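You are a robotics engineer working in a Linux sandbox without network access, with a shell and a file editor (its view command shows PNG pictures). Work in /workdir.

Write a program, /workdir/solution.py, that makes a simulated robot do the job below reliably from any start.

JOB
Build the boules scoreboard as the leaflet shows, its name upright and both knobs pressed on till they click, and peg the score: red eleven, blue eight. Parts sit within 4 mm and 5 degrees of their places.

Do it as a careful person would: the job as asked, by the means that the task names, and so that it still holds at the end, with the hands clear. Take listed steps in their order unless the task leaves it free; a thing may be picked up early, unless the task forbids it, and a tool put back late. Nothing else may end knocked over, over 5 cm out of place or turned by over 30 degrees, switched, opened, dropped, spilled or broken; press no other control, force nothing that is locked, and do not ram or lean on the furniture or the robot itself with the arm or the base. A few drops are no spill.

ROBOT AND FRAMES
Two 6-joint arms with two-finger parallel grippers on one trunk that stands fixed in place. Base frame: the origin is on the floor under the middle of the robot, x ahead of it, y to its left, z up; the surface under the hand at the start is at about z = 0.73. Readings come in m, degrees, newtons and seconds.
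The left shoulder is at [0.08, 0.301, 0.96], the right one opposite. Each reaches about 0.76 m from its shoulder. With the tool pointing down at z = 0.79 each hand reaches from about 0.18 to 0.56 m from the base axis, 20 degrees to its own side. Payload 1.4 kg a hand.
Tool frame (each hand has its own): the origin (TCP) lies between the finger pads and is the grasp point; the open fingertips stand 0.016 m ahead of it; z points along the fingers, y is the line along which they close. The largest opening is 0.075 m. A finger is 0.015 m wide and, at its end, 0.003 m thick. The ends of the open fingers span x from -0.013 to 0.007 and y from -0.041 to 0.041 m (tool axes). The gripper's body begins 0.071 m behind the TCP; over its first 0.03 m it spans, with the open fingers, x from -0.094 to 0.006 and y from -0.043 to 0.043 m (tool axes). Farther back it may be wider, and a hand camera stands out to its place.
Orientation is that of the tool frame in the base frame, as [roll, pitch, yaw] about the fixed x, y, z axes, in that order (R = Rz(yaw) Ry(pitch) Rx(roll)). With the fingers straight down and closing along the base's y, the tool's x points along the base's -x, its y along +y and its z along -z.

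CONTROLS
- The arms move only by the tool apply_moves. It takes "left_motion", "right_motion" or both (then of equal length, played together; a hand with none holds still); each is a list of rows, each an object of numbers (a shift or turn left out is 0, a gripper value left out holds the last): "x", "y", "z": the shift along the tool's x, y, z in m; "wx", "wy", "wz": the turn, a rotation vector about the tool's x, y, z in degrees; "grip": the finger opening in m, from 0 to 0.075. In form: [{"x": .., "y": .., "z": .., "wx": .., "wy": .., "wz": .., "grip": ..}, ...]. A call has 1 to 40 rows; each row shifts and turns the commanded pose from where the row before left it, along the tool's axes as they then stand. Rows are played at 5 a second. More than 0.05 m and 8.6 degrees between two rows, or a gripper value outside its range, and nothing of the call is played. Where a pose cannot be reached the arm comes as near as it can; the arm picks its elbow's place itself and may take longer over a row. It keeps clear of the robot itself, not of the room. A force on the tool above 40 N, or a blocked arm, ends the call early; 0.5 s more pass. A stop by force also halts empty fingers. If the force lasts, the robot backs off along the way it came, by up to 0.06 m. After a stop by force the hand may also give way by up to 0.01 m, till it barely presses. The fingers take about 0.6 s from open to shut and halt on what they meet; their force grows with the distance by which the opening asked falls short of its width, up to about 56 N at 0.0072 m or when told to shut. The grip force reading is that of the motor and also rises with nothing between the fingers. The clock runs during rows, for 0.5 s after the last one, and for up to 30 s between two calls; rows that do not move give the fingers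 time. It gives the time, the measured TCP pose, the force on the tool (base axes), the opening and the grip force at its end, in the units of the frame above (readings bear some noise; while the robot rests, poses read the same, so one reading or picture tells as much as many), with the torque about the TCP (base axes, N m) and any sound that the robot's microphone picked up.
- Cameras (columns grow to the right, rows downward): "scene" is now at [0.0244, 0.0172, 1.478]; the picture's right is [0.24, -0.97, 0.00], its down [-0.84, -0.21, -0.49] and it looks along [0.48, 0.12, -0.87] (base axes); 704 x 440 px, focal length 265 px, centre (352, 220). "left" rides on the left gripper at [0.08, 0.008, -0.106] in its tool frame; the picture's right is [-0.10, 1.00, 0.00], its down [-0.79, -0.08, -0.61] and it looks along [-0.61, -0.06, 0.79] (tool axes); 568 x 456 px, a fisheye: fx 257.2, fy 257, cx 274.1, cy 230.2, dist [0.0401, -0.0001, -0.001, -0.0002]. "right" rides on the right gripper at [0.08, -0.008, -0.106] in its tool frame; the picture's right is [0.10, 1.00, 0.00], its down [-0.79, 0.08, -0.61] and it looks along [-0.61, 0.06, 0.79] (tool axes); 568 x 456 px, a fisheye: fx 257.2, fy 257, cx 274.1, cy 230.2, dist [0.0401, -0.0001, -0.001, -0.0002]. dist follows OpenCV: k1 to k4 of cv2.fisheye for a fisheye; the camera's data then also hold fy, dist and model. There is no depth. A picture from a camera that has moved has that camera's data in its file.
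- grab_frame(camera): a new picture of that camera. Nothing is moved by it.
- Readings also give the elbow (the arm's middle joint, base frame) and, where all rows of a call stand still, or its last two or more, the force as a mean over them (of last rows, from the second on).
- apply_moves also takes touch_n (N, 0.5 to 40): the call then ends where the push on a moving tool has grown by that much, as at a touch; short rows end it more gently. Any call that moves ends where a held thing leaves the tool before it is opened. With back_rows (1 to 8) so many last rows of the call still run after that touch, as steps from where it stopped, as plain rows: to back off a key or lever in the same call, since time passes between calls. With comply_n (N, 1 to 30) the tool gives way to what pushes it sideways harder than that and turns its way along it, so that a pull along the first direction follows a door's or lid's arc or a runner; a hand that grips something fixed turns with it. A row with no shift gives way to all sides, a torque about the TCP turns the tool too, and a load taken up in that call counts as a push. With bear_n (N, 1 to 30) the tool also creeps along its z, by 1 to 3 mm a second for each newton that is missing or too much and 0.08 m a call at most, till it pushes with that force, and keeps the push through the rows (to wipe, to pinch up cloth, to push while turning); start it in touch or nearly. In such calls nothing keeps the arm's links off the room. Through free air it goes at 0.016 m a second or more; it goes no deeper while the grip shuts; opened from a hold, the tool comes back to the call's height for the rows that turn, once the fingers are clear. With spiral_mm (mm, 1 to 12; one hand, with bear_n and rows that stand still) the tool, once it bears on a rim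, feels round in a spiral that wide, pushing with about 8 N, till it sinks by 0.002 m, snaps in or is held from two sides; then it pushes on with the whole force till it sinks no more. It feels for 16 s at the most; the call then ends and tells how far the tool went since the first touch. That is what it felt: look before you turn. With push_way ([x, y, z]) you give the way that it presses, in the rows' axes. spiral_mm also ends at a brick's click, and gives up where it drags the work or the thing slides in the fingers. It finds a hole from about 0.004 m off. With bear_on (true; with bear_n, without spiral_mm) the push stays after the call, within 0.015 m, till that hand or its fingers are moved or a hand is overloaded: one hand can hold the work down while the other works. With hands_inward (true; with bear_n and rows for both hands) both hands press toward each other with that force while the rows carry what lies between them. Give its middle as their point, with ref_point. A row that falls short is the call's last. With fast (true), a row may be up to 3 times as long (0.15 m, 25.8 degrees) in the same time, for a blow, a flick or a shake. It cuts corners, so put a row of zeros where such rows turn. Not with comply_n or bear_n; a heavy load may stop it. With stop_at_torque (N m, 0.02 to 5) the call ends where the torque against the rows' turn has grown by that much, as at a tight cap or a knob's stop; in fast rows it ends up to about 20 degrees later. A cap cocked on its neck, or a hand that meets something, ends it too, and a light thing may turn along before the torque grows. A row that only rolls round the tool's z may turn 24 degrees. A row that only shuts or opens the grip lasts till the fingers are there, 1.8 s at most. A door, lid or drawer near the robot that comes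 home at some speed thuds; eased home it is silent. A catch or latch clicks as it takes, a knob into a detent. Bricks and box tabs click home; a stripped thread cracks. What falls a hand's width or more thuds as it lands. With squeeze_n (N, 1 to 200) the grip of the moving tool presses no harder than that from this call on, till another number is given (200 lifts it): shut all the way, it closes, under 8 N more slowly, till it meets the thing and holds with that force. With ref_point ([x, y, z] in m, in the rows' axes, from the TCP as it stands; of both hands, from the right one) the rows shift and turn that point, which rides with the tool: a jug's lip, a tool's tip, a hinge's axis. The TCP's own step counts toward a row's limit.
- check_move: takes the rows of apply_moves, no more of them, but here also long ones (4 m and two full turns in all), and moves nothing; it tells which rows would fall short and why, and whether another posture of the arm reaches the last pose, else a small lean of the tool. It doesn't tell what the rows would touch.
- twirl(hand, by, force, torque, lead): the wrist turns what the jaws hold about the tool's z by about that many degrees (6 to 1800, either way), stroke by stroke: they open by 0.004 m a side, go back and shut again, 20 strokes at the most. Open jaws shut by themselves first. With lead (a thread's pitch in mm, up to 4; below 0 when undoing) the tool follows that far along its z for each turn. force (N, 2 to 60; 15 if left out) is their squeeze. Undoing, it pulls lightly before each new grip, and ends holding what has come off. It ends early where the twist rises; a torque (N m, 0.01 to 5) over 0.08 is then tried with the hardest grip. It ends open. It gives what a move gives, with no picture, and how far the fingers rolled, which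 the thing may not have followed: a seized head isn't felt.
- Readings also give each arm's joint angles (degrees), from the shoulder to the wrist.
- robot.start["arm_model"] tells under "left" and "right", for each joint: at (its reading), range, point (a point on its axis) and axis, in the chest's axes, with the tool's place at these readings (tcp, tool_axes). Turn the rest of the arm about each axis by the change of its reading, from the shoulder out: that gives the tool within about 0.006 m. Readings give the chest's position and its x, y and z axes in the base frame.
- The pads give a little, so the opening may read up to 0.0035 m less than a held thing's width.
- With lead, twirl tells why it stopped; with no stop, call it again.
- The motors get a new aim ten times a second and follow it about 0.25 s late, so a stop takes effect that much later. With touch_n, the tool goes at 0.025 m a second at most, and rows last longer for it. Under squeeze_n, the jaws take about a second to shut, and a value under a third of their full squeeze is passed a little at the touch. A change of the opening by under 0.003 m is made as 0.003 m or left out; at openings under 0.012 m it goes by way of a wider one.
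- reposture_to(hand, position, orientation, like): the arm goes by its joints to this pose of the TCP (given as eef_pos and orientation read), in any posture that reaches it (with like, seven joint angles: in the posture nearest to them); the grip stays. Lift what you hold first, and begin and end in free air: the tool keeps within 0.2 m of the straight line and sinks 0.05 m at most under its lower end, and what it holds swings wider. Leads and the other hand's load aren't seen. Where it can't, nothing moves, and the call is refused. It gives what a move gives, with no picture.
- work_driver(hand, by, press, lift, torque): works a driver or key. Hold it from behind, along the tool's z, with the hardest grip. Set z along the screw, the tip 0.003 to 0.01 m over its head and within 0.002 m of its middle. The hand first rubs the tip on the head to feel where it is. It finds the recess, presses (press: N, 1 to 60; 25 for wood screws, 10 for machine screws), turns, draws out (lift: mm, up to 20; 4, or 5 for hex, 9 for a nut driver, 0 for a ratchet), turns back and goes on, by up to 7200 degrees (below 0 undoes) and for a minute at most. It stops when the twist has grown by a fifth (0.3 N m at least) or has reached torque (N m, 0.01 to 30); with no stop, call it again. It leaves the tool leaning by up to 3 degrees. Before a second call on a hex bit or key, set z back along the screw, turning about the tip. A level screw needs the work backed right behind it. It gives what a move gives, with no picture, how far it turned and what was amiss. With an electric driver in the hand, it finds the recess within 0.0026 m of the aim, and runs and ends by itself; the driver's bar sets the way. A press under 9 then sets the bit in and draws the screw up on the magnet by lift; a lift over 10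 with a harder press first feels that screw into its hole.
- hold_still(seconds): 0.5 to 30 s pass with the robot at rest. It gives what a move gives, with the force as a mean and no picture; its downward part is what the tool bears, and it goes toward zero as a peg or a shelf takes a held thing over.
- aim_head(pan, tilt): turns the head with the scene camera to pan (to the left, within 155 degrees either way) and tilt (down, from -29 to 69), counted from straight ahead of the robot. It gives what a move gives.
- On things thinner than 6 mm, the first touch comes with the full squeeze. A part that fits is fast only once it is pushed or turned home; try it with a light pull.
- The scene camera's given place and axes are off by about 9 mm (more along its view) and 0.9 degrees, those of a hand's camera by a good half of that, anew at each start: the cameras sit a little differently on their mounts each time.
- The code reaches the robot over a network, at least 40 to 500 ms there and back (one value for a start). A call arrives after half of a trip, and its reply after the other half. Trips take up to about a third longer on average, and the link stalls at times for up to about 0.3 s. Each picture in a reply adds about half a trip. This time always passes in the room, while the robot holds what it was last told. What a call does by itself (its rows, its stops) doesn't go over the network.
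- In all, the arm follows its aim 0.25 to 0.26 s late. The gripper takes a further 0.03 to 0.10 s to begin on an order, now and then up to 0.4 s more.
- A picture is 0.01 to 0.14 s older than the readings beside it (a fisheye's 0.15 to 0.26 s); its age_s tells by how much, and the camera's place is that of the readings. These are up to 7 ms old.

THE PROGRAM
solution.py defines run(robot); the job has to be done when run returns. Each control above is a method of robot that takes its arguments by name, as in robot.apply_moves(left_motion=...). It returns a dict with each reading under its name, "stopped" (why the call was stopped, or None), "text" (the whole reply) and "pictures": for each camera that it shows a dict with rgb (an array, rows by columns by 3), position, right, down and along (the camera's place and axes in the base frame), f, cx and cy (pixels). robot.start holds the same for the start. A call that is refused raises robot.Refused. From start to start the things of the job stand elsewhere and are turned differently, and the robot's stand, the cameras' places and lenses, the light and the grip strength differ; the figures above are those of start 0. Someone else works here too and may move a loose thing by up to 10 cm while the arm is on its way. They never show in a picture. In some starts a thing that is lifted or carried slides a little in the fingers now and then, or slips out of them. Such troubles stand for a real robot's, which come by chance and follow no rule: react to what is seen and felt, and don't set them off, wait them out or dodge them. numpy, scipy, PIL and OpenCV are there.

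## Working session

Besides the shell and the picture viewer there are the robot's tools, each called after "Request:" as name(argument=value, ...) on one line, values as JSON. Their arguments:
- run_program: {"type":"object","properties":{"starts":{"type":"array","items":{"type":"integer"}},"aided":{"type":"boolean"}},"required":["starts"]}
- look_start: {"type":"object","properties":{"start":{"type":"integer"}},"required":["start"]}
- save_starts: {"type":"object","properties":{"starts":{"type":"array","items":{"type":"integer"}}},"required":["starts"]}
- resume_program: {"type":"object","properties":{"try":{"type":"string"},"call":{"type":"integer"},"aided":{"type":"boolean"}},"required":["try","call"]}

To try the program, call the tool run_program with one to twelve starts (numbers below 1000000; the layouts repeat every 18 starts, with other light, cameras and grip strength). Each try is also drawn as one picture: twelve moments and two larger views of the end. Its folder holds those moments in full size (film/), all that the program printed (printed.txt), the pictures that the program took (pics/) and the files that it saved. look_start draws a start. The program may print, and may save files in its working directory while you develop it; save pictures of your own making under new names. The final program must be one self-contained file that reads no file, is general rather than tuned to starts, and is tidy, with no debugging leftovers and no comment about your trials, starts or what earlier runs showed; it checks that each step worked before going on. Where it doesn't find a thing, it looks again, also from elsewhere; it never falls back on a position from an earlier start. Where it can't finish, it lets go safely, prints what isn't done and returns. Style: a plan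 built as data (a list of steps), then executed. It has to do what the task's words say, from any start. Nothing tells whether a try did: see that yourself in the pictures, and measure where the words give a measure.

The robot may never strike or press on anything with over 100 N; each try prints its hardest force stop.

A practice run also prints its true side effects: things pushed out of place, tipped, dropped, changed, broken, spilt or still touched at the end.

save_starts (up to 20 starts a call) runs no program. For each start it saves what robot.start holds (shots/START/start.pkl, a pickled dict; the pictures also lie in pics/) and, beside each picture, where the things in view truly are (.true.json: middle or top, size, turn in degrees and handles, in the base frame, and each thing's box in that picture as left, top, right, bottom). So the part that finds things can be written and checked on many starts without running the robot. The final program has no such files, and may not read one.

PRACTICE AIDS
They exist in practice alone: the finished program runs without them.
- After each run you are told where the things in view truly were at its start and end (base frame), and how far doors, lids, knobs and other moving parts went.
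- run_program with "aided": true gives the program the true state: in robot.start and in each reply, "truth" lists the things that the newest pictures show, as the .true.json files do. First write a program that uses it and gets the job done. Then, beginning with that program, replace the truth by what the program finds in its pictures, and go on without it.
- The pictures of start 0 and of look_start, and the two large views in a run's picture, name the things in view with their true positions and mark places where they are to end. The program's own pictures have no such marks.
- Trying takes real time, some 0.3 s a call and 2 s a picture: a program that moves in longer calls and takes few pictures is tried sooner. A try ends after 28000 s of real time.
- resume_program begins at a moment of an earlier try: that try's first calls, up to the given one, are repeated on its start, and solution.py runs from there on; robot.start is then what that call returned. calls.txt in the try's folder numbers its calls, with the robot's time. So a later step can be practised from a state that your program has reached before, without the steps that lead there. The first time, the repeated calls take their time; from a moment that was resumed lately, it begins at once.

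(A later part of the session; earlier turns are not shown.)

```bash
cd /workdir; cat src/f_paths.py; cat dev/trace.py dev/x1.py
```

```text
# ---------------------------------------------------------------- paths and moves

STRIDE = np.array([7, 7, 6, 4, 3, 2]) * MM      # about how far a degree of each joint moves the hand
STANDOFF = 0.045                                # from where the fingers go straight to a thing


def blocks_of(solids, grow=0.0):
    return [(T, low - grow, high + grow) for shape, T in solids for low, high in shape.blocks]


class Space:
    """What an arm has to keep clear of: the table, some things, the robot and perhaps the other arm."""
    BERTH = hand_berth()

    def __init__(self, arm, gaps, things, other=None, load=None):
        self.arm, self.spheres = arm, hand_spheres(*gaps)
        if load:
            spheres = load.shape.spheres()
            self.spheres = np.vstack([self.spheres, np.c_[apply(load.rel, spheres[:, :3]), 1.2 * spheres[:, 3]]])
        self.blocks = blocks_of([(thing.shape, thing.pose) for thing in things]) + blocks_of(other.solids() if other else [], 0.012)

    def gaps(self, q, tips_down=False):
        """The least gaps to the things and the table; with tips_down the fingers may just touch the table."""
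        centres, radii = self.arm.spheres(q, self.spheres)
        heights = centres[..., 2] - radii - TABLE
        if tips_down:
            heights[(radii < 0.006) & (heights > -0.0005)] = 1.0
        radii = radii + 0.003 * (radii > 0.018)
        return np.minimum(heights.min(-1) - 0.003, distances(centres, radii, self.blocks))

    def freedom(self, q):
        """Above 0 where the arm is off its joints' limits, the trunk and itself."""
        centres, radii = self.arm.spheres(q, self.BERTH, as_read=True)
        trunk = distances(centres[..., 8:, :], radii[8:], blocks_of([(TRUNK, np.eye(4))]))
        own = norm(centres[..., 11:, None, :] - centres[..., None, :5, :], axis=-1) - radii[11:, None] - radii[:5]
        limits = self.arm.chain.slack(q + self.arm.joints.q - self.arm.q)
        return np.minimum(np.minimum(trunk - 0.008, own.min((-1, -2)) - 0.004), (limits - 2) * 0.003)

    def excess(self, q, margin):
        return np.minimum(self.gaps(q) - margin, self.freedom(q))

    def _waypoints(self, ends, count, random):
        """Joint angles near the ends and between them: some with the hand shifted, some with the arm drawn in."""
        q = ends[0] + np.clip(random.uniform(-0.4, 1.4, (count, 1)), 0, 1) * (ends[1] - ends[0])
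        sizes, normal, uniform = random.uniform(0.05, 1, (count, 1)), random.normal, random.uniform
        steps = normal(size=(count, 3)) * 0.05 + uniform(0, 0.25, (count, 1)) * Z
        shifted = self.arm.angles(move(sizes * steps) @ self.arm.pose(q) @ move(-sizes * uniform(0, 0.15, (count, 1)) * Z))
        tucked = np.c_[q[:, 0], uniform(-30, 10, count), uniform(70, 120, count), uniform(20, 70, count), np.full(count, 90), q[:, 5]]
        return np.vstack([shifted, q + sizes * (tucked - q)]) + np.tile(sizes, (2, 1)) * normal(size=(2 * count, 6)) * (5, 3, 3, 8, 10, 12)

    def route(self, start, goal, random):
        """The corners of a clear way in joint angles, with the widest of some margins that there is a way for."""
        ends = np.array([start, goal])

        def length(*way):
            return norm(np.diff(way, axis=0) * STRIDE, axis=1).sum() + 0.05 * len(way)

        def clear(a, b):
            q = np.linspace(a, b, int(norm((b - a) * STRIDE) / 0.008) + 2)
            # Where an end is tight, the way has to widen from there.
            needed = (tight + 0.15 * norm((q[:, None] - ends) * STRIDE, axis=-1)).min(1)
            return (self.excess(q, margin) > np.minimum(needed, 0)).all()

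        def cut(way):
            far = next((k for k in range(len(way) - 1, 1, -1) if clear(way[0], way[k])), 1)
            return way if len(way) < 3 else way[:1] + cut(way[far:])

        for margin, count in ((0.025, 50), (0.015, 80), (0.008, 250), (0.002, 400)):
            tight = self.excess(ends, margin) - 0.002
            if clear(start, goal):
                return ends
            nodes, trees, found = self._waypoints(ends, count, random), ([[start]], [[goal]]), []
            for node in random.permutation(nodes[self.excess(nodes, margin) > 0]):
                ways = [next((way + [node] for way in sorted(tree, key=lambda way: length(way[-1], node))[:2] if clear(way[-1], node)), None)
                        for tree in trees]
                if all(ways):
                    found.append(cut(ways[0] + ways[1][-2::-1]))
                    if len(found) == 5:
                        break
                else:
                    for tree, way in zip(trees, ways):
                        tree += [way] if way else []
            if found:
                return min(found, key=lambda way: length(*way))
        raise NoWay("no clear way")


def eased(distance, degrees, pace):
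    """The shares of a way that start and end gently; pace 1 is the fastest."""
    count = math.ceil(max(distance / 0.036, degrees / 6.2, 1e-6) / pace * math.pi / 2 + 0.5)
    return (1 - np.cos(np.linspace(0, math.pi, count + 1)[1:])) / 2


class Mover:
    """Moves the arms through the world."""

    def __init__(self, world):
        self.world, self.random = world, np.random.default_rng(1)

    def other(self, arm):
        return self.world.arms[arm is self.world.arms[0]]

    def space(self, arm):
        return Space(arm, [arm.gap], [thing for thing in self.world.known() if thing is not arm.load], self.other(arm), arm.load)

    def play(self, arm, orders):
        """Sends commands to an arm; the last reply."""
        steps = arm.rows(orders)
        for k in range(0, len(steps), 40):
            rows, orders = zip(*steps[k:k + 40])
            reply = self.world.call("apply_moves", **{arm.hand + "_motion": list(rows)})
            arm.order = orders[-1]
            if reply["stopped"] or "out of reach" in reply["text"]:
                arm.order = arm.joints.q
                raise Trouble(reply["stopped"] or "out of reach")
        return reply

    def fingers(self, arm, gap, **options):
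        reply = self.world.call("apply_moves", **{arm.hand + "_motion": [{"grip": float(min(gap, OPEN))}]}, **options)
        if reply["stopped"] or "out of reach" in reply["text"]:
            arm.order = arm.joints.q
        return reply

    def travel(self, arm, goal):
        """Goes to joint angles round all that is in the way."""
        if norm((goal - arm.q) * STRIDE) < 0.012:
            return
        pace = 1.0 if not arm.load else 0.4 if arm.load.kind is KINDS["foot"] else 0.65
        ends, path = self.space(arm).route(arm.q, goal, self.random), []
        for a, b in zip(ends, ends[1:]):
            poses = arm.pose(np.linspace(a, b, 11))
            path += [a + (b - a) * share for share in eased(*10 * np.max(apart(poses[1:], poses[:-1]), 1), pace)]
        arm.trim = np.zeros(6)
        self.play(arm, arm.orders(path))

    def straight(self, arm, pose, pace):
        path = arm.angles(between(arm.tool.pose, pose, eased(*apart(arm.tool.pose, pose), pace)))
        if not arm.chain.can_follow(np.vstack([arm.q, path]) + arm.joints.q - arm.q):
            raise NoWay("out of reach")
        return path

    def glide(self, arm, pose, pace=0.25):
        """Goes straight to a pose of the tool; the last reply."""
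        return self.play(arm, arm.orders(self.straight(arm, pose, pace)))

    def approach(self, arm, pose, tolerance):
        """Glides to a pose, and drives on those joints that friction has left short, unless the table is met."""
        ways = np.sign(arm.angles(pose) - arm.q)
        for _ in range(4):
            if self.glide(arm, pose)[arm.hand + "_force"][2] > 6:
                return self.relax(arm)
            if apart(pose, arm.tool.pose)[0] < tolerance:
                return
            errors = np.clip(arm.angles(pose) - arm.q, -1, 1)
            arm.trim, ways = arm.trim + 0.6 * errors * (np.sign(errors) == ways), np.sign(errors)

    def back_off(self, arm):
        """Draws open fingers back from a thing, or slides them off it aslant where there is no room for that."""
        space, turns = self.space(arm), turn(Y, [0, 25, -25, 50, -50, 75, -75])
        poses = arm.tool.pose @ turns @ shift(z=-STANDOFF) @ inv(turns)
        for k in np.argsort(space.excess(arm.angles(poses), -0.003) < 0, kind="stable"):
            try:
                return self.glide(arm, poses[k])
            except NoWay:
                continue

    def settle(self, arm, pose, tolerance, way, point=(0, 0, 0)):
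        """Lines a point of the tool up with a pose along a way, in free air; a dying tremble frees the joints of their friction."""
        tremble = np.linspace(3, 0, 12)[:, None] * (-1) ** np.arange(12)[:, None] * arm.friction(arm.q)
        for gain in (0.7, 0.5, 0.3):
            miss = apply(pose, point) - apply(arm.tool.pose, point)
            if norm(miss - 0.6 * (miss @ way) * way) < tolerance and apart(pose, arm.tool.pose)[1] < 0.3 + 0.3 * tolerance / MM:
                break
            orders = arm.orders(self.straight(arm, pose, 0.25), rubs=False)
            self.play(arm, np.vstack([orders, orders[-1] + tremble]))
            arm.trim = arm.trim + gain * np.clip(arm.angles(pose) - arm.q, -2, 2)

    def stir(self, arm, pose, point, way, force, radius, sway):
        """Bears on a point of the tool along a way, while it circles round its place and the tool sways about it (degrees: tilt, spin)."""
        time = np.arange(24) + self.random.uniform(0, 100)
        swell = np.interp(np.arange(24), [0, 14, 20, 23], [0.4, 1, 1, 0.2])
        centre, sideways = apply(pose, point), circle(way, 1)[0]
        offsets, tilts = (turn(way, time * rate)[:, :3, :3] @ sideways * swell[:, None] for rate in (45, -33))
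        spins = swell * np.sin(time * 1.25)
        sways = np.array([twist(np.r_[0, 0, 0, np.radians(sway[0] * tilt + sway[1] * spin * way)]) for tilt, spin in zip(tilts, spins)])
        path = arm.angles(move(centre + radius * offsets) @ sways @ move(-centre) @ pose)
        self.play(arm, arm.orders(path) + ramp(np.arange(1, 25), 0, 4)[:, None] * arm.strain(path[0], force * way, point))

    def relax(self, arm, force=0 * Z):
        """Lets whatever the hand touches take its load, and presses on it with no more than a force."""
        arm.burden = 0.0
        order = arm.joints.q + arm.trim + arm.strain(arm.q, force, np.zeros(3))
        self.play(arm, np.linspace(arm.order, order, 3 + int(np.abs(arm.order - order).max() / 3))[1:])

    def park(self, arm):
        self.travel(arm, arm.polar(80, 0.2, 0.99, 10))

    def viewpoints(self, arm, point, distance, space):
        """Joint angles at which an arm's camera has a point in clear view past its fingers, and the camera's poses."""
        count, uniform = 2500, self.random.uniform
        axes = hand_axes(heading(point - arm.chain.base) + uniform(-60, 60, count), uniform(-25, 85, count), uniform(-70, 70, count))
        sight = unit(np.c_[uniform(-0.4, 0.4, count), uniform(-0.65, -0.1, count), np.ones(count)]) * distance * uniform(0.8, 1.6, (count, 1))
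        q = arm.angles(move(point) @ axes @ move(-apply(arm.camera.rel, sight)))
        q = q[arm.chain.slack(q) > 6]
        q = q[space.excess(q, 0.03) > 0]
        return q, arm.pose(q) @ arm.camera.rel

    def observe(self, arm, points, across, avoid=(), thing=None):
        """Brings an arm's camera to see some points, looking across the line of sight from another place; whether it could."""
        space, centre = self.space(arm), np.mean(points, 0)
        space.blocks += blocks_of(avoid, 0.005)
        q, cameras = self.viewpoints(arm, centre, 0.17 + 0.4 * norm(points[-1] - points[0]), space)
        seen, eyes = apply(inv(cameras), points), cameras[:, :3, 3]
        sights = unit(centre - eyes)
        scores = ramp(angle(seen, Z), 46, 36).min(1) * ramp(seen[..., 1] / seen[..., 2], 0.3, 0).min(1) / norm(seen, axis=-1).max(1)
        scores *= (norm(np.cross(sights, unit(centre - across)), axis=1) + 0.4) * ramp(-sights[:, 2], -0.3, 0.35) * ramp(-sights[:, 2], 1.4, 0.7)
        probes = np.vstack([point + 0.008 * circle(Z, 6) + 0.004 * Z for point in points])
        best = np.argsort(-scores)[:60]
        scores = [scores[k] * (0.1 + np.mean(~self.world.hides(eyes[k], probes, [self.other(arm).load, thing]))) for k in best]
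        for k in best[np.argsort(scores)[::-1][:3]]:
            try:
                self.travel(arm, q[k])
                return True
            except NoWay:
                continue
        return False


# ---- development only
import pickle, time, traceback, sys
np.set_printoptions(precision=2, suppress=True, linewidth=200)

class Logged:
    def __init__(self, robot):
        self._r, self._f = robot, open('log.pkl', 'wb')
        self.start, self.Refused, self.n, self.pics, self.clock, self.truth = robot.start, robot.Refused, 0, 0, 0.0, {}
        pickle.dump(('start', {}, robot.start), self._f)
    def note(self, *a):
        pickle.dump(('note', a, None), self._f); self._f.flush()
    def __getattr__(self, name):
        def call(**kw):
            self.n += 1
            try:
                r = getattr(self._r, name)(**kw)
            except self.Refused as e:
                pickle.dump((name, kw, {'refused': str(e)}), self._f); say('REFUSED', e)
                raise
            s = dict(r); self.clock = r.get('clock', self.clock)
            s['pictures'] = {c: dict(p, rgb=cv2.imencode('.png', np.asarray(p['rgb']))[1]) for c, p in r.get('pictures', {}).items()}
            if name != 'grab_frame': s.pop('truth', None)
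            else:
                th = r.get('truth') or []
                self.truth[kw['camera']] = th['things'] if isinstance(th, dict) else th
            pickle.dump((name, kw, s), self._f); self._f.flush()
            odd = [k + ': ' + str(v) for k, v in r.items() if 'joints allow' not in k and 'so far' not in k and not k.startswith(('left_', 'right_', 'chest', 'head')) and k not in ('text', 'pictures', 'truth', 'clock', 'stopped')]
            if name != 'grab_frame' and (odd or r['stopped']): say('REPLY', r['stopped'], odd)
            return r
        return call

LOG, DEPTH, TRACE, T0 = None, 0, None, time.time()
def say(*a):
    global TRACE
    TRACE = TRACE or open('trace.txt', 'w')
    print('%4d %4.0f %4.0f' % (LOG.n, LOG.clock, time.time() - T0), ' ' * DEPTH, *a, file=TRACE, flush=True)

def brief(a):
    if isinstance(a, Body): return a.name
    if isinstance(a, Arm): return a.hand
    if isinstance(a, Leg): return '%s grip %s z%s' % (a.arm.hand, (a.grip.pose[:3, 3] * 1e3).round(), a.grip.pose[:3, 2].round(2))
    if isinstance(a, Fitting): return '%s short %.0f strength %.0f' % (a.body.name, a.short * 1e3, a.arm.strength(a.arm.angles(a.aim(0.0))))
    if isinstance(a, (str, float, int, bool)): return str(a)
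    return ''

def traced(cls, name, after=None):
    f = getattr(cls, name)
    def g(self, *a, **k):
        global DEPTH
        if after is None: say(name, *[brief(x) for x in a], *['%s=%s' % (n, brief(v)) for n, v in k.items()])
        DEPTH += 1; n0 = LOG.n
        try:
            r = f(self, *a, **k)
        except Trouble as e:
            say('!', name, repr(e)); raise
        finally:
            DEPTH -= 1
        if after: after(self, r, LOG.n - n0, *a, **k)
        return r
    setattr(cls, name, g)

def snapshot(w):
    return dict(things={n: (b.pose, b.known, getattr(b.parent, 'name', None) if isinstance(b.parent, Body) else 'hand' if b.parent else None) for n, b in w.things.items()},
                cameras={n: c.pose for n, c in w.cameras.items()}, tools={a.hand: a.tool.pose for a in w.arms}, q={a.hand: a.q for a in w.arms})

def off_seat(job, body):
    if body.name not in SEATS or body.name == 'foot' or not job.table: return ''
    S = seat_pose(job.things, body.name); F = job.things['foot'].pose[:3, :3]
    if norm(S[:3, 3] - body.pose[:3, 3]) > 0.22: return ''
    P = min((body.pose @ t for t in body.kind.twins), key=lambda P: apart(P, S)[1])
    return '%s off %s rot %s' % (body.name, F.T @ (P[:3, 3] - S[:3, 3]) * 1e3, np.degrees(F.T @ untwist(P @ inv(S))[3:]))

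def after_look(job, views, n, *cams, target=None):
    w = job.world; LOG.note('look', cams, snapshot(w))
    short = lambda n: n[0] + n.split()[-1][:3] if ' ' in n else n[:4]
    say('look', ','.join(cams), ' '.join('%s %s' % (short(b.name), '/'.join('%.0f' % (100 * f.quality) + ('!' if f.surprise > 20 else '') for f in b.fits)) for b in w.known() if b.fits),
        *[off_seat(job, b) for b in w.known() if (b.parent and not isinstance(b.parent, Body)) or (b.seated and b.name not in job.placed)])

def after_settle(job, r, n, arm, pose, tolerance, way, point=(0, 0, 0)):
    say('settle', n, 'miss', ((apply(arm.tool.pose, point) - apply(pose, point)) * 1e3).round(1), 'deg %.2f' % apart(pose, arm.tool.pose)[1], 'trim', arm.trim.round(1))

FIT = None
def state(job, arm):
    f = FIT
    if f is None or f.arm is not arm or arm.load is not f.body: return ''
    R = f.home[:3, :3]; A = f.aim(0.0)
    return 'tip %s rot %s' % ((R.T @ (apply(arm.tool.pose, f.tip) - apply(A, f.tip)) * 1e3).round(1), np.degrees(R.T @ untwist(arm.tool.pose @ inv(A))[3:]).round(1))

def after_glide(job, r, n, arm, pose, pace=0.25):
    say('glide miss', ((arm.tool.pose[:3, 3] - pose[:3, 3]) * 1e3).round(1), 'deg %.1f' % apart(pose, arm.tool.pose)[1], state(job, arm))

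def after_stir(job, r, n, arm, pose, point, way, force, radius, sway=0):
    say('stir %.1fN r%.0f' % (force, radius * 1e3), state(job, arm))

def after_relax(job, r, n, arm, force=None):
    say('relax', state(job, arm))

def after_play(job, r, n, arm, *a, **k):
    if sys._getframe(2).f_code.co_name == 'press': say('push', state(job, arm), 'F', r[arm.hand + '_force'], 'lead', (arm.order - arm.joints.q).round(1))

_fit = Fitting.__init__
def _fit2(self, *a, **k):
    global FIT
    _fit(self, *a, **k); FIT = self
Fitting.__init__ = _fit2

def after_fingers(job, r, n, arm, gap, **k):
    say('fingers %.1f -> %.1f force %.0f' % (gap * 1e3, arm.gap * 1e3, r[arm.hand + '_gripper_force']))

def after_search(w, r, n, body, *a, **k):
    say('search', body.name, r, body.centre[:2] * 1e3 if r else '')

def world_state(w):
    M = w.kalman.members
    return dict(P=w.kalman.P.copy(), whites={n: w.whites.get(c) for n, c in w.cameras.items()}, loads=[(a.load and a.load.name, a.burden, a.grip) for a in w.arms], gaps=[a.gap for a in w.arms],
                members=[(m.values, m.way, m.q) if isinstance(m, Joints) else (M.index(m.parent) if m.parent else None, m.rel, getattr(m, 'known', None)) for m in M])
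EVENTS, LOOKING = [], False
def log_states():
    settle, look = Frame.settle, Job.look
    def settle2(self, parent, rel, covariance):
        if isinstance(self, Body) and not LOOKING and self.name != 'jaws':
            M = self.kalman.members; EVENTS.append((LOG.n, self.name, M.index(parent) if parent else None, rel, covariance))
        settle(self, parent, rel, covariance)
    def look2(job, *cams, **k):
        global LOOKING
        LOG.note('state', cams, dict(world_state(job.world), events=list(EVENTS), site=job.table and job.table.site, placed=set(job.placed), tumbled=[b.name for b in job.things.values() if b.tumbled])); EVENTS.clear(); LOOKING = True
        try: return look(job, *cams, **k)
        finally: LOOKING = False
    Frame.settle, Job.look = settle2, look2
def install():
    log_states()
    for n in ('survey', 'take', 'put', 'insert', 'enter', 'bring', 'release', 'observe', 'clear_site', 'find', 'withdraw', 'press', 'set_down', 'verify', 'inspect', 'lose', 'stand_down', 'place'):
        if hasattr(Job, n): traced(Job, n)
    traced(Job, 'look', after_look); traced(Job, 'settle', after_settle); traced(Job, 'glide', after_glide); traced(Job, 'fingers', after_fingers)
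    traced(Job, 'stir', after_stir); traced(Job, 'relax', after_relax); traced(Job, 'play', after_play)
    traced(World, 'search', after_search); traced(World, 'spot', lambda w, r, n, body, *a: say('spot', body.name, r))
    for s in PLAN: s.action = getattr(Job, s.action.__name__)
    traced(Table, 'choose_site', lambda t, r, n: say('site', t.site[:2, 3], heading(t.site[:3, 0])))

real_run = run
def run(robot):
    global LOG
    LOG = Logged(robot); install()
    try:
        experiment(LOG)
    except Exception:
        say(traceback.format_exc()); print(traceback.format_exc()[-300:])

def experiment(robot):
    real_run(robot)
```

```bash
cd /workdir; cat src/g_grips.py; cat dev/fake.py
```

```text
# ---------------------------------------------------------------- the board, and grips that lead there

@dataclass
class Seat:
    """A part's place on the board."""
    pose: np.ndarray         # in the foot's frame
    bases: tuple = ()        # the parts that it goes into
    depth: float = 0.0       # how far it goes in
    tips: tuple = ((0, 0, 0),)       # the part's points that go in first
    sway: tuple = (0.8, 0.0)         # degrees of tilt and spin that help it in
    touch: float = 1.5       # newtons with which it feels for the hole
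    way: tuple = (0, 0, -1)  # in the part's frame
    slides: tuple = (0.0,)   # how far short of its place it may be let go
    clicks: bool = False


def make_seats():
    """In the leaflet's order."""
    posts = {colour + " post": move(mortise(colour) * MM) for colour in SIDE}
    centre = sum(posts.values()) / 2
    seats = {"foot": Seat(np.eye(4), depth=0.02)}
    seats.update({name: Seat(pose, ("foot",), TENON * MM, [-TENON * MM * Z], (0.8, 1.5)) for name, pose in posts.items()})
    seats["slate"] = Seat(centre, tuple(posts), POST_HEIGHT * MM, [-0.041 * X, 0.041 * X], (0.3, 1.2), 1.0,
                          slides=(0, 0.01, 0.02, 0.03, 0.045))
    seats["name bar"] = Seat(centre @ shift(z=POST_HEIGHT * MM), tuple(posts), 0.034, [-0.065 * X, 0.065 * X], (0.5, 0.8))
    for number, (name, pose) in zip(("first", "second"), posts.items()):
        seats[number + " knob"] = Seat(pose @ shift(z=(POST_HEIGHT + BAR_HEIGHT) * MM), (name,), 0.010, clicks=True)
    seats["chalk"] = Seat(move(np.r_[CHALK_HOLE, FOOT_TOP - 18] * MM), ("foot",), 0.018, touch=1.0)
    seats["jack"] = Seat(move(np.r_[RING, 41.5] * MM), ("foot",), 0.004, [-0.0145 * Z], touch=0.8)
    for number, colour, (name, pose) in zip(("first", "second"), SIDE, posts.items()):
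        seats[number + " peg"] = Seat(pose @ move(score_hole(SCORE[colour]) * MM) @ LYING, (name,), 0.016, [0.016 * Z],
                                      touch=0.7, way=Z)
    return seats


SEATS = make_seats()
LIFT, REGRASP = 0.03, 5.0


class Stop:
    """Where a part is taken or left: its equally good poses, their ways out, and whether it is pressed there."""

    def __init__(self, kind, pose, out=LIFT * Z, slides=(0.0,), pressed=False):
        slides = np.repeat(slides, len(kind.twins))
        self.twins = np.resize(kind.twins, (len(slides), 4, 4))
        self.poses = move(slides[:, None] * unit(out)) @ pose @ self.twins
        self.outs, self.slides, self.pressed = out - slides[:, None] * unit(out), slides, pressed
        self.things = None       # what stands round it, where that isn't what stands there now


def seat_stop(name, pose, slides=None):
    seat = SEATS[name]
    return Stop(KINDS[PARTS[name]], pose, -pose[:3, :3] @ seat.way * (seat.depth + 0.02), slides or seat.slides, seat.clicks)


@dataclass
class Leg:
    """One carry of a part: the grip is on the part turned by twin; it ends in one of a stop's poses."""
    arm: Arm
    grip: Grip
    twin: np.ndarray
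    stop: Stop
    choice: int


class Transfer:
    """Finds the arm and grip that take a part to its goal, by way of free spots on the table where need be.

    Costs are kept in rows with a column for each arm and grip. Reserve keeps the joints so many more degrees off their limits.
    """

    def __init__(self, arms, body, things, reserve=0.0):
        self.arms, self.body, self.things = arms, body, [thing for thing in things if thing is not body]
        self.holder = next((arm for arm in arms if arm.load is body), None)
        grips = list(body.kind.grips) + ([Grip(self.holder.hold, self.holder.gap, 0.0)] if self.holder else [])
        self.columns, self.grips = list(itertools.product(arms, grips)), np.array([grip.pose for grip in grips])
        self.widths = np.array([grip.width for grip in grips])
        bulky = hand_spheres()
        fits = distances(apply(self.grips, bulky[:, :3]), bulky[:, 3], blocks_of([(body.shape, np.eye(4))])) > 0.003
        self.fixed = np.tile([grip.cost if fit else np.inf for grip, fit in zip(grips, fits)], 2)
        for failed, pose in body.failures:
            self.fixed += np.concatenate([3 * (arm is failed) * ramp(apart(pose, self.grips)[1], 45, 0) for arm in arms])
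        # Limits are eased for a part in the hand, which never sits quite as it was planned.
        self.reserve, self.ease = (-2.0, 0.002) if self.holder else (reserve, 0.0)
        if self.holder:
            self.fixed[[len(grips) - 1, -1]] = np.inf

    def costs(self, stop, exact=True, wanted=None):
        """The cost of each column at a stop, and its best pose; only exact ones heed what is in the way."""
        tools = stop.poses[:, None] @ self.grips
        wanted = np.ones(len(self.columns), bool) if wanted is None else wanted
        table = np.full((len(tools), 2, len(self.grips)), np.inf)
        for (k, some), width in itertools.product(enumerate(wanted.reshape(2, -1)), np.unique(self.widths)):
            rows, columns = np.nonzero((tools[..., 2, 2] < 0.35) & some & (self.widths == width))
            if len(rows):
                table[rows, k, columns] = self._costs(self.arms[k], width, tools[rows, columns], stop.outs[rows], stop, exact)
        table = table.reshape(len(tools), -1) + stop.slides[:, None] / 0.012
        return table.min(0), table.argmin(0)

    def _costs(self, arm, width, tools, outs, stop, exact):
        """The cost of tool poses at a stop: of the worst place on the part's way out and on the open fingers' way back."""
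        opening, things = min(width + 2 * self.body.kind.spare, OPEN), stop.things or self.things
        spaces = Space(arm, [width, opening], things), Space(arm, [opening], things)
        lowest = (tools[:, 2, :3] @ spaces[1].spheres[:, :3].T - spaces[1].spheres[:, 3]).min(-1) + tools[:, 2, 3]
        cost = np.where(lowest > TABLE - 0.0005 - self.ease, 0.0, np.inf)
        for back, out in [(0, 0), (0, 1), (1, 0), (0, 0.2), (0.4, 0), (0, 0.5)][:6 if exact else 2]:
            live, space = np.isfinite(cost), spaces[back > 0]
            q = arm.angles(move(out * outs[live]) @ tools[live] @ shift(z=-back * STANDOFF))
            slack = arm.chain.slack(q) - self.reserve
            here = np.where(slack > 4, 2 * ramp(slack, 22, 4) + np.abs(q[:, 4] - 90) / 60 + np.abs(q[:, 5]) / 200, np.inf)
            k = np.isfinite(here)
            if stop.pressed and not back + out:
                here[k] += 12 * ramp(arm.strength(q[k]), 28, 12)
            if exact and k.any():
                gaps, freedom = space.gaps(q[k], tips_down=True), space.freedom(q[k]) - 0.001 * self.reserve
                clear = (gaps > 0.001 - self.ease) & (freedom > 0)
                here[k] += np.where(clear, 2 * ramp(gaps, 0.012, 0) + ramp(freedom, 0.015, 0), np.inf)
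            cost[live] = np.maximum(cost[live], here)
        return cost

    def source(self):
        """The cost of having the part in each column's grip, and the twin to take."""
        body = self.body
        if self.holder:
            held = [arm is self.holder and grip is self.columns[-1][1] for arm, grip in self.columns]
            return np.where(held, 0, np.inf), np.zeros(len(held), int)
        costs, twins = self.costs(seat_stop(body.name, body.pose, [0.0]) if body.seated else Stop(body.kind, body.pose))
        return costs + self.fixed, twins

    def outlook(self, rough):
        """About the cost of having the part in each column's grip, after regrasps at spots with these rough costs."""
        held = self.source()[0]
        for _ in range(2 if len(rough) else 0):
            held = np.minimum(held, (rough + (rough + held).min(1, keepdims=True)).min(0) + self.fixed + REGRASP)
        return held

    def plan(self, goal, spots, direct=True):
        """The next leg of the way; spots gives the free spots when they are needed."""
        (start, twins), stops, tables = self.source(), [goal], [self.costs(goal)]
        column, best = int(np.argmin(start + tables[0][0])), 0
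        if not direct or (start + tables[0][0])[column] > REGRASP + 4:
            stops += spots()
            tables += [self.costs(stop, exact=False) for stop in stops[1:]]
            column, best = self._detour(start, stops, tables, direct)
        return Leg(*self.columns[column], self.body.kind.twins[twins[column]], stops[best], tables[best][1][column])

    def anywhere(self, spots):
        """The easiest leg to one of some spots."""
        start, twins = self.source()
        rough = [(start + self.costs(stop, False, np.isfinite(start))[0]).min() for stop in spots]
        for k in np.argsort(rough)[:60]:
            end, choices = self.costs(spots[k], True, np.isfinite(start))
            column = int(np.argmin(start + end))
            if np.isfinite((start + end)[column]):
                return Leg(*self.columns[column], self.body.kind.twins[twins[column]], spots[k], choices[column])
        raise NoGrip("no grip moves the " + self.body.name)

    def _detour(self, start, stops, tables, direct):
        """The first column and stop of the cheapest way with up to three regrasps; stops get exact when they are chosen."""
        exact = {0}
        while True:
            C = np.array([table[0] for table in tables])
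            levels = [np.r_[0, np.full(len(C) - 1, np.inf)]]
            for _ in range(3):
                onward = (C + levels[-1][:, None]).min(0)
                levels.append(np.r_[0, (C[1:] + onward + self.fixed).min(1) + REGRASP])
            entry, chain = start, []
            for level in levels[::-1]:
                totals = C + level[:, None] + entry
                totals[0] += 0 if direct or chain else np.inf
                stop, column = np.unravel_index(np.argmin(totals), totals.shape)
                if np.isinf(totals[stop, column]):
                    raise NoGrip("no grip takes the " + self.body.name + " to its place")
                chain.append((int(column), int(stop)))
                entry = C[stop] + self.fixed
                if stop == 0:
                    break
            rough = {stop for _, stop in chain} - exact
            if not rough:
                return chain[0]
            for stop in rough:
                tables[stop] = self.costs(stops[stop])
            exact |= rough


@dataclass(eq=False)
class Ghost:
    """A shape where a thing is going to be."""
    shape: Shape
    pose: np.ndarray


WORK_ROOM = Shape().box((-150, -95, 0), (150, 110, 220))


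class Table:
    """The stretch of table that the things stand on, with a hand's width more at its ends, and the board's site on it."""

    def __init__(self, world, random):
        self.world, self.random, self.site = world, random, None
        points = np.vstack([apply(thing.pose, corners(*block))[:, :2] for thing in world.known() for block in thing.shape.blocks])
        inner, along = 0.8 * points + 0.1 * (points.min(0) + points.max(0)), 0.16 * world.things["leaflet"].pose[:2, 0]
        self.bounds = ConvexHull(np.vstack([points, inner + along, inner - along])).equations

    def carries(self, body, poses):
        points = apply(poses, corners(*body.shape.blocks[0]))[..., :2]
        return (points @ self.bounds[:, :2].T + self.bounds[:, 2]).max((-1, -2)) < 0.02

    def fixtures(self):
        return [thing for thing in self.world.known() if not thing.kind.grips or thing.parent is self.world.things["holder"]]

    def loose(self):
        """The parts that lie on the table, but for the foot."""
        return [body for body in self.world.known() if body.kind.grips and body.parent is None and body.name != "foot"]

    def standing(self, name, site):
        """What will stand round a part when its turn has come."""
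        before = list(SEATS)[:list(SEATS).index(name)]
        return ([thing for thing in self.fixtures() if thing.name not in before + [name]]
                + [Ghost(KINDS[PARTS[other]].shape, site @ SEATS[other].pose) for other in before])

    def in_the_way(self, body, sites):
        """Whether a loose thing lies where the board is to be built; those that go in first may lie closer."""
        spheres = body.shape.spheres()
        centres = apply(inv(sites) @ body.pose, spheres[:, :3])
        shape, margin = (KINDS["foot"].shape, 0.025) if "post" in body.name else (WORK_ROOM, 0.0)
        return distances(centres, spheres[:, 3], blocks_of([(shape, np.eye(4))])) < margin

    def spots(self, body, count=240, rest=None):
        """Free places to lay a part down in, by default in its usual way; the slate can't be taken up from the table."""
        if body.name == "slate" and rest is None:
            return []
        x, y, yaw = self.random.uniform((0.1, -0.5, 0), (0.65, 0.7, 360), (30000, 3)).T
        poses = shift(x, y, TABLE) @ turn(Z, yaw) @ (body.kind.rests[0] if rest is None else rest)
        poses = poses[self.carries(body, poses)]
        others = [thing for thing in self.world.known() if thing is not body]
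        if self.site is not None and body.name != "foot":
            others = others + [Ghost(KINDS["foot"].shape if "post" in body.name else WORK_ROOM, self.site)]
        return [Stop(body.kind, pose) for pose in poses[~self.world.crowded(body, poses, 0.03, others)][:count]]

    def choose_site(self):
        """Where all parts go in most easily, and the fewest have to be moved; the foot's own place is the first site."""
        things, fixtures = self.world.things, self.fixtures()
        x, y, yaw = grid(np.arange(0.34, 0.54, 0.02), np.arange(-0.2, 0.55, 0.025), np.arange(-150, 10, 10))
        sites = shift(x, y, TABLE) @ turn(Z, yaw)
        sites = sites[self.carries(things["foot"], sites) & ~self.world.crowded(things["foot"], sites, 0.04, fixtures)]
        sites = np.concatenate([[at_rest(things["foot"], things["foot"].pose)], sites])
        moving = REGRASP * (sum(self.in_the_way(body, sites) for body in self.loose()) + (np.arange(len(sites)) > 0))
        transfers = {name: Transfer(self.world.arms, things[name], fixtures, 3.0) for name in SEATS}
        rough = {name: np.array([transfers[name].costs(stop, False)[0] for stop in self.spots(things[name], 60)]) for name in SEATS}
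        outlooks = {name: transfers[name].outlook(rough[name]) for name in SEATS}

        def cost(name, site, exact):
            transfer, outlook = transfers[name], outlooks[name]
            transfer.things = self.standing(name, site)
            if exact and not (things[name] in self.loose() and self.in_the_way(things[name], site)):
                outlook = transfer.outlook(rough[name])
            goal = seat_stop(name, site @ SEATS[name].pose)
            return min((transfer.costs(goal, exact, np.isfinite(outlook))[0] + outlook).min(), 60)

        totals, order = moving, ["slate", "red post", "blue post", "foot"]
        for names, keep in ((order[:1], 500), (order[1:], 200), ([name for name in SEATS if name not in order], 200)):
            totals = totals + [sum(cost(name, site, False) for name in names) for site in sites]
            best = np.argsort(totals)[:keep]
            sites, totals, moving = sites[best], totals[best], moving[best]
        # What a site turns out to cost more than was thought, its neighbours will too.
        exact, least = np.zeros(len(sites), bool), totals[0]
        while not exact[np.argmin(totals)] and (exact.sum() < 12 or totals[exact].min() > least + 45) and exact.sum() < 40:
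            k = np.argmin(totals)
            distance, degrees = apart(sites, sites[k])
            more = moving[k] + sum(cost(name, sites[k], True) for name in SEATS) - totals[k]
            totals = totals + min(more, 25) * np.exp(-(distance / 0.04) ** 2 - (degrees / 20) ** 2) * ~exact
            totals[k] += max(more - 25, 0)
            exact[k] = True
        self.site = sites[np.argmin(np.where(exact, totals, np.inf))]
"""A kinematic stand-in: perfect arms, no pictures. Tests the planning."""
from w import *
import traceback
class FakeRobot:
    class Refused(Exception): pass
    def __init__(s,start):
        s.start=start; s.cmd={h:read_pose(start,h) for h in HANDS}; s.gap={h:OPEN for h in HANDS}; s.width=0; s.t=0
    def reply(s):
        r={'stopped':None,'text':'','clock':s.t}
        for h in HANDS:
            r[h+'_eef_pos']=s.cmd[h][:3,3]; r[h+'_orientation']=Rotation.from_matrix(s.cmd[h][:3,:3]).as_euler('xyz',degrees=True); r[h+'_finger_gap']=s.gap[h]; r[h+'_gripper_force']=0; r[h+'_force']=np.zeros(3)
        return r
    def apply_moves(s,**k):
        for h in HANDS:
            for row in k.get(h+'_motion',[]):
                v=[row.get(n,0) for n in ('x','y','z','wx','wy','wz')]
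                assert norm(v[:3])<=0.05 and norm(v[3:])<=8.6, v
                s.cmd[h]=s.cmd[h]@twist(np.r_[v[:3],np.radians(v[3:])]); s.t+=0.2
                if 'grip' in row: s.gap[h]=row['grip'] or s.width
        s.t+=0.5
        return s.reply()
    def hold_still(s,seconds): s.t+=seconds; return s.reply()
def fake_job(i,jog=None):
    w=ideal(i); r=FakeRobot(w.robot.start); w.robot=r; Arm.FRICTION=np.full(6,1e-6); Arm.strain=lambda *a:np.zeros(6)
    job=Job(w); job.log=[]
    for a in w.arms: a.read(r.reply())
    if not w.things['leaflet'].known: w.things['leaflet'].rel=shift(0.7,0.25,.73)@turn(Z,-90)@shift(y=-.096); w.things['leaflet'].known=True
    def look(*c,**k):
        r.t+=1; job.looks+=len(c)
        for b in w.known(): b.fits=[Fit(0,0,0,1,100,0)]
        return []
    job.looks=0; job.look=look
    take=job.take
    def take2(body,leg): r.width=leg.grip.width; job.log.append(body.name[0]+body.name.split()[-1][:2]+':'+leg.arm.hand[0]); return take(body,leg)
    job.take=take2
    def enter(f): job.glide(f.arm,f.aim(f.short)); return True
    job.enter=enter; job.press=lambda f:(setattr(w,'clicks',w.clicks+1),job.log.append('%.0fN'%f.arm.strength(f.arm.q)))
    return job
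def site(job,i):
    f='/tmp/site%d.pkl'%i
    if os.path.exists(f) and not os.environ.get('SITE'): job.table.site=pickle.load(open(f,'rb'))
    else: job.table.choose_site(); pickle.dump(job.table.site,open(f,'wb'))
    job.random=job.table.random=np.random.default_rng(2)
_route=Space.route
def route(s,a,b,r):
    try: return _route(s,a,b,r)
    except NoWay:
        E=np.array([a,b]); print('noway',s.arm.hand,E.round(),s.arm.pose(E)[:,:3,3],'gaps',s.gaps(E),'free',s.freedom(E),flush=True); globals().update(NW=(s,a,b)); raise
Space.route=route
def go(i):
    job=fake_job(i); w=job.world; t0=time.time(); out=''
    try:
        for a in w.arms:
            job.play(a,a.orders(np.linspace(a.q,a.polar(-a.chain.side*heading(a.tool.pose[:3,3]-a.chain.base),0.2,0.99,10),20))); job.park(a)
        job.surveyed=True; job.table=Table(w,job.random); site(job,i); S=job.table.site; out+='(%.2f %.2f) %.0f %.0fs '%(*S[:2,3],heading(S[:3,0]),time.time()-t0)
        if os.environ.get('JOG'):
            n=np.random.default_rng(int(os.environ['JOG'])+i).normal(size=3); job.table.site=S@shift(*n[:2]*0.005)@turn(Z,n[2]*2)
        left=execute(job,PLAN); job.stand_down()
        if left: out+=' FAIL '+left[0].words
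    except Trouble as e: out+=' FAIL %r in %s '%(e,[f.name for f in traceback.extract_tb(e.__traceback__)][1:])
    return '%d: %s n=%d %s | robot %.0fs pics %d cpu %.0fs'%(i,out,len(job.log),' '.join(job.log),w.robot.t,job.looks,time.time()-t0)
if __name__=='__main__':
    from multiprocessing import Pool
    for o in Pool(2).imap(go,[int(a) for a in sys.argv[1:]] or range(18)): print(o,flush=True)
```

```bash
cd /workdir; cat dev/w.py | head -120; cat src/[a-z]_*.py > /tmp/chk.py && (cd /tmp && python -c "import chk") ; cd dev; (SITE=1 timeout 560 python -u fake.py 0 8 1 2 3 4 5 6 7 9 > /tmp/fake1.txt 2>&1; cat /tmp/fake1.txt)
```

```text
import os
os.environ['OMP_NUM_THREADS']=os.environ['OPENBLAS_NUM_THREADS']='1'
from lib import *
cv2.setNumThreads(1)
for f in sorted(glob.glob('/workdir/src/[a-z]_*.py')): exec(compile(open(f).read(),f,'exec'))
def lying(x,y,yaw,z,c,cx=0): return shift(x,y,z)@turn(Z,yaw)@turn(X,-90)@shift(x=-cx,z=-c)
def place(t):
    n=t['name']; x,y,z=t['centre']; yaw=t['yaw']
    if n=='red score post': return 'red',lying(x,y,yaw,.739,.0885,.003)
    if n=='blue score post': return 'blue',lying(x,y,yaw,.739,.0885,-.003)
    if n=='score peg': return 'peg',lying(x,y,yaw,.737,-.001)
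    if 'leaflet' in n: return 'leaflet',shift(x,y,.73)@turn(Z,yaw)@shift(y=-.096)
    k={'scoreboard foot':'foot','name bar':'bar','ball knob':'knob','slate holder':'holder','slate':'slate','chalk stick':'chalk','jack ball':'jack'}.get(n)
    return k,shift(x,y,t['foot_top_z'][0]+.015*(k=='jack'))@turn(Z,yaw)
def overlay(v,bodies=None,sc=2,crop=None,up=True):
    im=cv2.resize(v.picture.rgb.astype(np.uint8),None,fx=sc,fy=sc,interpolation=cv2.INTER_CUBIC)
    for b in v.world.known() if bodies is None else bodies:
        M=inv(v.camera.pose)@b.pose; rows=v._outline(b,M)
        for a,c in zip(v.picture.project(apply(M,rows[:,:3])),rows[:,3]):
            cv2.circle(im,(int(((a[0]+0.5)*sc-0.5)*8),int(((a[1]+0.5)*sc-0.5)*8)),5,(0,255,0) if c else (0,255,255),-1,cv2.LINE_AA,3)
    if crop: im=im[int(crop[1]*sc):int(crop[3]*sc),int(crop[0]*sc):int(crop[2]*sc)]
    return im[::-1,::-1].copy() if v.picture.bend is not None and up else im
class Stub:
    def __init__(s,start): s.start=start
def truth_world(i):
    start,P,T=survey(i); w=World(Stub(start)); free=dict(w.things)
    for t in sorted(T,key=lambda t:t['name']!='slate holder'):
        k,p=place(t); n=[n for n in free if PARTS[n]==k][0]; b=free.pop(n)
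        if b.parent is None: w.lay(b,p,spread((1,1,.1),(.05,.05,.7)))
        b.known=True
    return w,P,T
def replay(i,hook):
    w,P,T=truth_world(i)
    for cam,p,r in P:
        for a in w.arms: a.read(r)
        v=View(w,w.cameras[cam],p); w.track(v); hook(w,cam,v)
    return w
def rect(v,T,xr,yr,res,step=0.02):
    xs=np.arange(xr[0],xr[1],res); ys=np.arange(yr[1],yr[0],-res)
    G=np.stack(list(np.meshgrid(xs,ys))+[np.zeros((len(ys),len(xs)))],-1)
    im=Image.fromarray(cv2.remap(v.picture.rgb,v.pixels(apply(T,G.reshape(-1,3))).reshape(len(ys),-1,2).astype(np.float32),None,cv2.INTER_CUBIC).clip(0,255).astype(np.uint8)); d=ImageDraw.Draw(im)
    for x in np.arange(np.ceil(xr[0]/step),xr[1]/step)*step:
        u=(x-xr[0])/res; d.text((u+1,0),'%d'%round(x*1000),fill=(255,0,255))
        for y in np.arange(np.ceil(yr[0]/step),yr[1]/step)*step:
            t=(yr[1]-y)/res; d.line([u-2,t,u+2,t],fill=(0,255,0)); d.line([u,t-2,u,t+2],fill=(0,255,0))
    for y in np.arange(np.ceil(yr[0]/step),yr[1]/step)*step: d.text((0,(yr[1]-y)/res-5),'%d'%round(y*1000),fill=(255,0,255))
    return im
def ideal(i):
    w,P,T=truth_world(i)
    for arm in w.arms: arm.joints.values[:]=0; arm.tool.rel=np.eye(4); arm.joints.correct(0)
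    for n in IN_HOLDER: w.things[n].known=True
    return w
STATES={}
def calls(run):
    """(n, name, kw, reply) and the last note before"""
    L=load(f'/workdir/runs/{run}/log.pkl'); out=[None]; notes={}
    for n,a,r in L[1:]:
        if n=='note': (STATES.setdefault(run,{}) if a[0]=='state' else notes)[len(out)-1]=a
        else: out.append((n,a,r))
    return L[0][2],out,notes
def joint_log(run,hand):
    st,C,_=calls(run); ch=Chain(st,hand); cmd=read_pose(st,hand); out={}
    for k,c in enumerate(C):
        if c is None or c[0] not in('apply_moves','hold_still') or 'refused' in c[2]: continue
        rows=c[1].get(hand+'_motion',[]); path=[]
        for row in rows:
            v=[row.get(n,0) for n in ('x','y','z','wx','wy','wz')]; cmd=cmd@twist(np.r_[v[:3],np.radians(v[3:])]); path.append(ch.angles(cmd))
        if c[2]['stopped'] and rows: cmd=read_pose(c[2],hand)
        out[k]=dict(order=ch.angles(cmd),q=ch.angles(read_pose(c[2],hand)),rows=len(rows),path=path,t=c[2]['clock'],F=np.r_[c[2][hand+'_force'],c[2][hand+'_moment']],ja=c[2][hand+'_joint angles'])
    return ch,out
def pic(c):
    cam=c[1]['camera']; p=dict(c[2]['pictures'][cam]); p['rgb']=cv2.imdecode(p['rgb'],1); return p
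def restore(run,k,cache={}):
    """world as after the look that ended with call k; views of that look"""
    if run not in cache: cache[run]=calls(run)
    st,C,N=cache[run]
    k=min(j for j in N if j>=k and N[j][0]=='look'); _,cams,S=N[k]
    class W0(World):
        def track(s,v): pass
    w=W0(Stub(st)); del W0.track
    last=[c[2] for c in C[1:k+1] if 'left_eef_pos' in c[2]][-1]
    for a in w.arms:
        a.read(last); a.joints.true=S['q'][a.hand]; a.tool.parent=None; a.tool.rel=S['tools'][a.hand]
    for n,c in w.cameras.items(): c.parent=None; c.rel=S['cameras'][n]
    for n,b in w.things.items(): b.parent=None; b.rel,b.known=S['things'][n][:2]
    return w,[View(w,w.cameras[c[1]['camera']],pic(c)) for c in C[k-len(cams)+1:k+1]]
def zoom(v,point,half=60,sc=4,lines=True,bodies=None):
    c=v.pixels(np.array([point]))[0]; H,W=v.picture.rgb.shape[:2]
    x=int(np.clip(c[0],half,W-half)); y=int(np.clip(c[1],half,H-half))
    return overlay(v,bodies if lines else [],sc,(x-half,y-half,x+half,y+half))
class Replay:
    class Refused(Exception): pass
    def __init__(s,st,C): s.start,s.C,s.n=st,C,0
    def __getattr__(s,name):
        def call(**k):
            s.n+=1; c=s.C[s.n]; assert c[0]==name,(s.n,c[0],name)
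            return dict(c[2],pictures={c[1]['camera']:pic(c)}) if name=='grab_frame' else c[2]
        return call
def revive(run,k,cache={}):
    """a Job as it was before the look that holds call k (or the next one); job.cams names that look's cameras"""
    if run not in cache: cache[run]=calls(run)
    st,C,N=cache[run]; SS=STATES[run]
    k=min(j for j in SS if j+1+len(SS[j][1])>=k); _,cams,S=SS[k]
    track=World.track; World.track=lambda s,v:None
    job=Job(World(Replay(st,C))); World.track=track; w=job.world; w.robot.n=k; job.cams=cams; M=w.kalman.members
    n=len(S['P']); 
    for m,d in zip(M,S['members']):
        if isinstance(m,Joints): m.values,m.way,m.q=d; m.terms=m._terms(m.q); m.correct(0.0)
        else:
            m.parent=None if d[0] is None else M[d[0]]; m.rel=d[1]
            if d[2] is not None: m.known=d[2]
    w.kalman.P=S['P'].copy(); w.whites={w.cameras[n]:v for n,v in S['whites'].items() if v is not None}
    for a,(l,b,g),gap in zip(w.arms,S['loads'],S['gaps']): a.load,a.burden,a.grip,a.gap=(w.things[l] if l else None),b,g,gap
    job.placed=set(S.get('placed',()))
    for nm in S.get('tumbled',()): w.things[nm].tumbled=True
    if S['site'] is not None: job.table=Table(w,job.random); job.table.site=S['site']
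    return job
def onward(job,run):
    """moves a revived job on to its next look; False at the end"""
    w=job.world; r=w.robot; SS=STATES[run]; later=[j for j in SS if j>=r.n]
0: (0.42 0.25) -70 38s  n=15 ffo:l rpo:l bpo:l ssl:l nba:l fkn:l 35N skn:l 35N cch:r jja:l fpe:l fpe:l spe:r spe:r | robot 926s pics 108 cpu 77s
8: (0.36 -0.05) -150 42s  n=15 fpe:l spe:r ffo:l rpo:l bpo:l ssl:r nba:r fkn:r 28N skn:r 41N cch:r jja:r fpe:l spe:r | robot 862s pics 108 cpu 87s
1: (0.44 0.30) -150 39s  n=16 bpo:l ffo:l rpo:l rpo:l bpo:l bpo:l ssl:l nba:l fkn:l 35N skn:l 28N cch:l jja:l fpe:l spe:l | robot 985s pics 113 cpu 68s
2: (0.41 0.15) -94 48s  n=15 nba:l rpo:l rpo:l bpo:l ssl:r nba:l fkn:l 35N skn:l 35N cch:r jja:l fpe:r fpe:r spe:r | robot 863s pics 108 cpu 94s
3: (0.46 -0.00) -70 30s  n=16 nba:l fpe:r ffo:l rpo:l bpo:l bpo:l ssl:l nba:l fkn:r 28N skn:r 28N cch:r jja:r fpe:r spe:r | robot 907s pics 113 cpu 61s
4: (0.42 0.12) -130 50s  n=15 nba:r ffo:l rpo:l bpo:l ssl:r nba:r fkn:l 33N skn:l 25N cch:l jja:l fpe:r spe:l spe:l | robot 876s pics 108 cpu 89s
5: (0.38 0.42) 0 34s  n=14 nba:l ffo:l rpo:l bpo:l ssl:l nba:l fkn:l 35N skn:l 32N cch:l jja:l fpe:l spe:l | robot 733s pics 103 cpu 51s
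6: (0.44 0.05) -110 46s  n=17 ffo:l rpo:l bpo:l ssl:r nba:r fkn:r fkn:l 35N skn:l skn:r 35N cch:l jja:r fpe:l fpe:l spe:r spe:l | robot 966s pics 118 cpu 115s
7: (0.48 -0.03) -110 35s  n=16 fpe:r spe:r ffo:l rpo:l bpo:l bpo:l ssl:r nba:r fkn:l 29N skn:r 35N cch:r jja:r fpe:r spe:r | robot 898s pics 113 cpu 79s
9: (0.44 -0.00) -100 46s  n=15 ffo:r rpo:l bpo:l ssl:r nba:l fkn:l 35N skn:r 35N cch:r jja:r fpe:r fpe:l spe:r spe:r | robot 853s pics 108 cpu 92s
```

```bash
cd /workdir/dev; (SITE=1 timeout 570 python -u fake.py 10 11 12 13 14 15 16 17 > /tmp/fake2.txt 2>&1; cat /tmp/fake2.txt)
```

```text
make room for the board: no grip moves the name bar
10: (0.44 0.07) -90 42s  n=15 ffo:l rpo:l bpo:l ssl:l nba:l fkn:l 28N skn:r 28N cch:r jja:r fpe:r fpe:r spe:r spe:r | robot 850s pics 108 cpu 79s
11: (0.42 -0.03) -90 48s  n=16 spe:r nba:l ffo:l fpe:l rpo:l bpo:l ssl:r nba:l fkn:l 24N skn:r 28N cch:r jja:r fpe:l spe:r | robot 907s pics 114 cpu 94s
12: (0.46 0.12) -120 54s  n=15 ffo:l rpo:l bpo:l ssl:r nba:r fkn:l 35N skn:l 35N cch:l jja:l fpe:r fpe:l spe:r spe:r | robot 874s pics 108 cpu 101s
13: (0.50 0.12) -70 43s  n=15 nba:l ffo:l rpo:l bpo:l bpo:l ssl:l nba:l fkn:l 33N skn:l 27N cch:l jja:l fpe:l spe:l | robot 781s pics 108 cpu 69s
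14: (0.46 0.37) 0 41s  n=17 bpo:l ffo:l rpo:l rpo:l bpo:l bpo:l bpo:l ssl:l nba:l fkn:l 35N skn:l 35N cch:l jja:l fpe:l spe:l | robot 942s pics 118 cpu 74s
15: (0.44 0.12) -150 55s  n=16 nba:l ffo:l rpo:l bpo:l ssl:r nba:l fkn:l 35N skn:l 35N cch:l jja:l fpe:r fpe:l spe:l spe:l | robot 941s pics 113 cpu 94s
16: (0.48 0.02) -130 45s  n=15 ffo:l rpo:l bpo:l bpo:l ssl:r nba:r fkn:l 27N skn:r 35N cch:r jja:r fpe:r spe:r spe:l | robot 840s pics 108 cpu 79s
make room for the board: no grip moves the name bar
17: (0.42 -0.00) -120 52s  n=15 nba:r ffo:l rpo:l bpo:l ssl:r nba:r fkn:r 26N skn:r 35N cch:l jja:r fpe:r spe:r spe:r | robot 889s pics 109 cpu 105s
```

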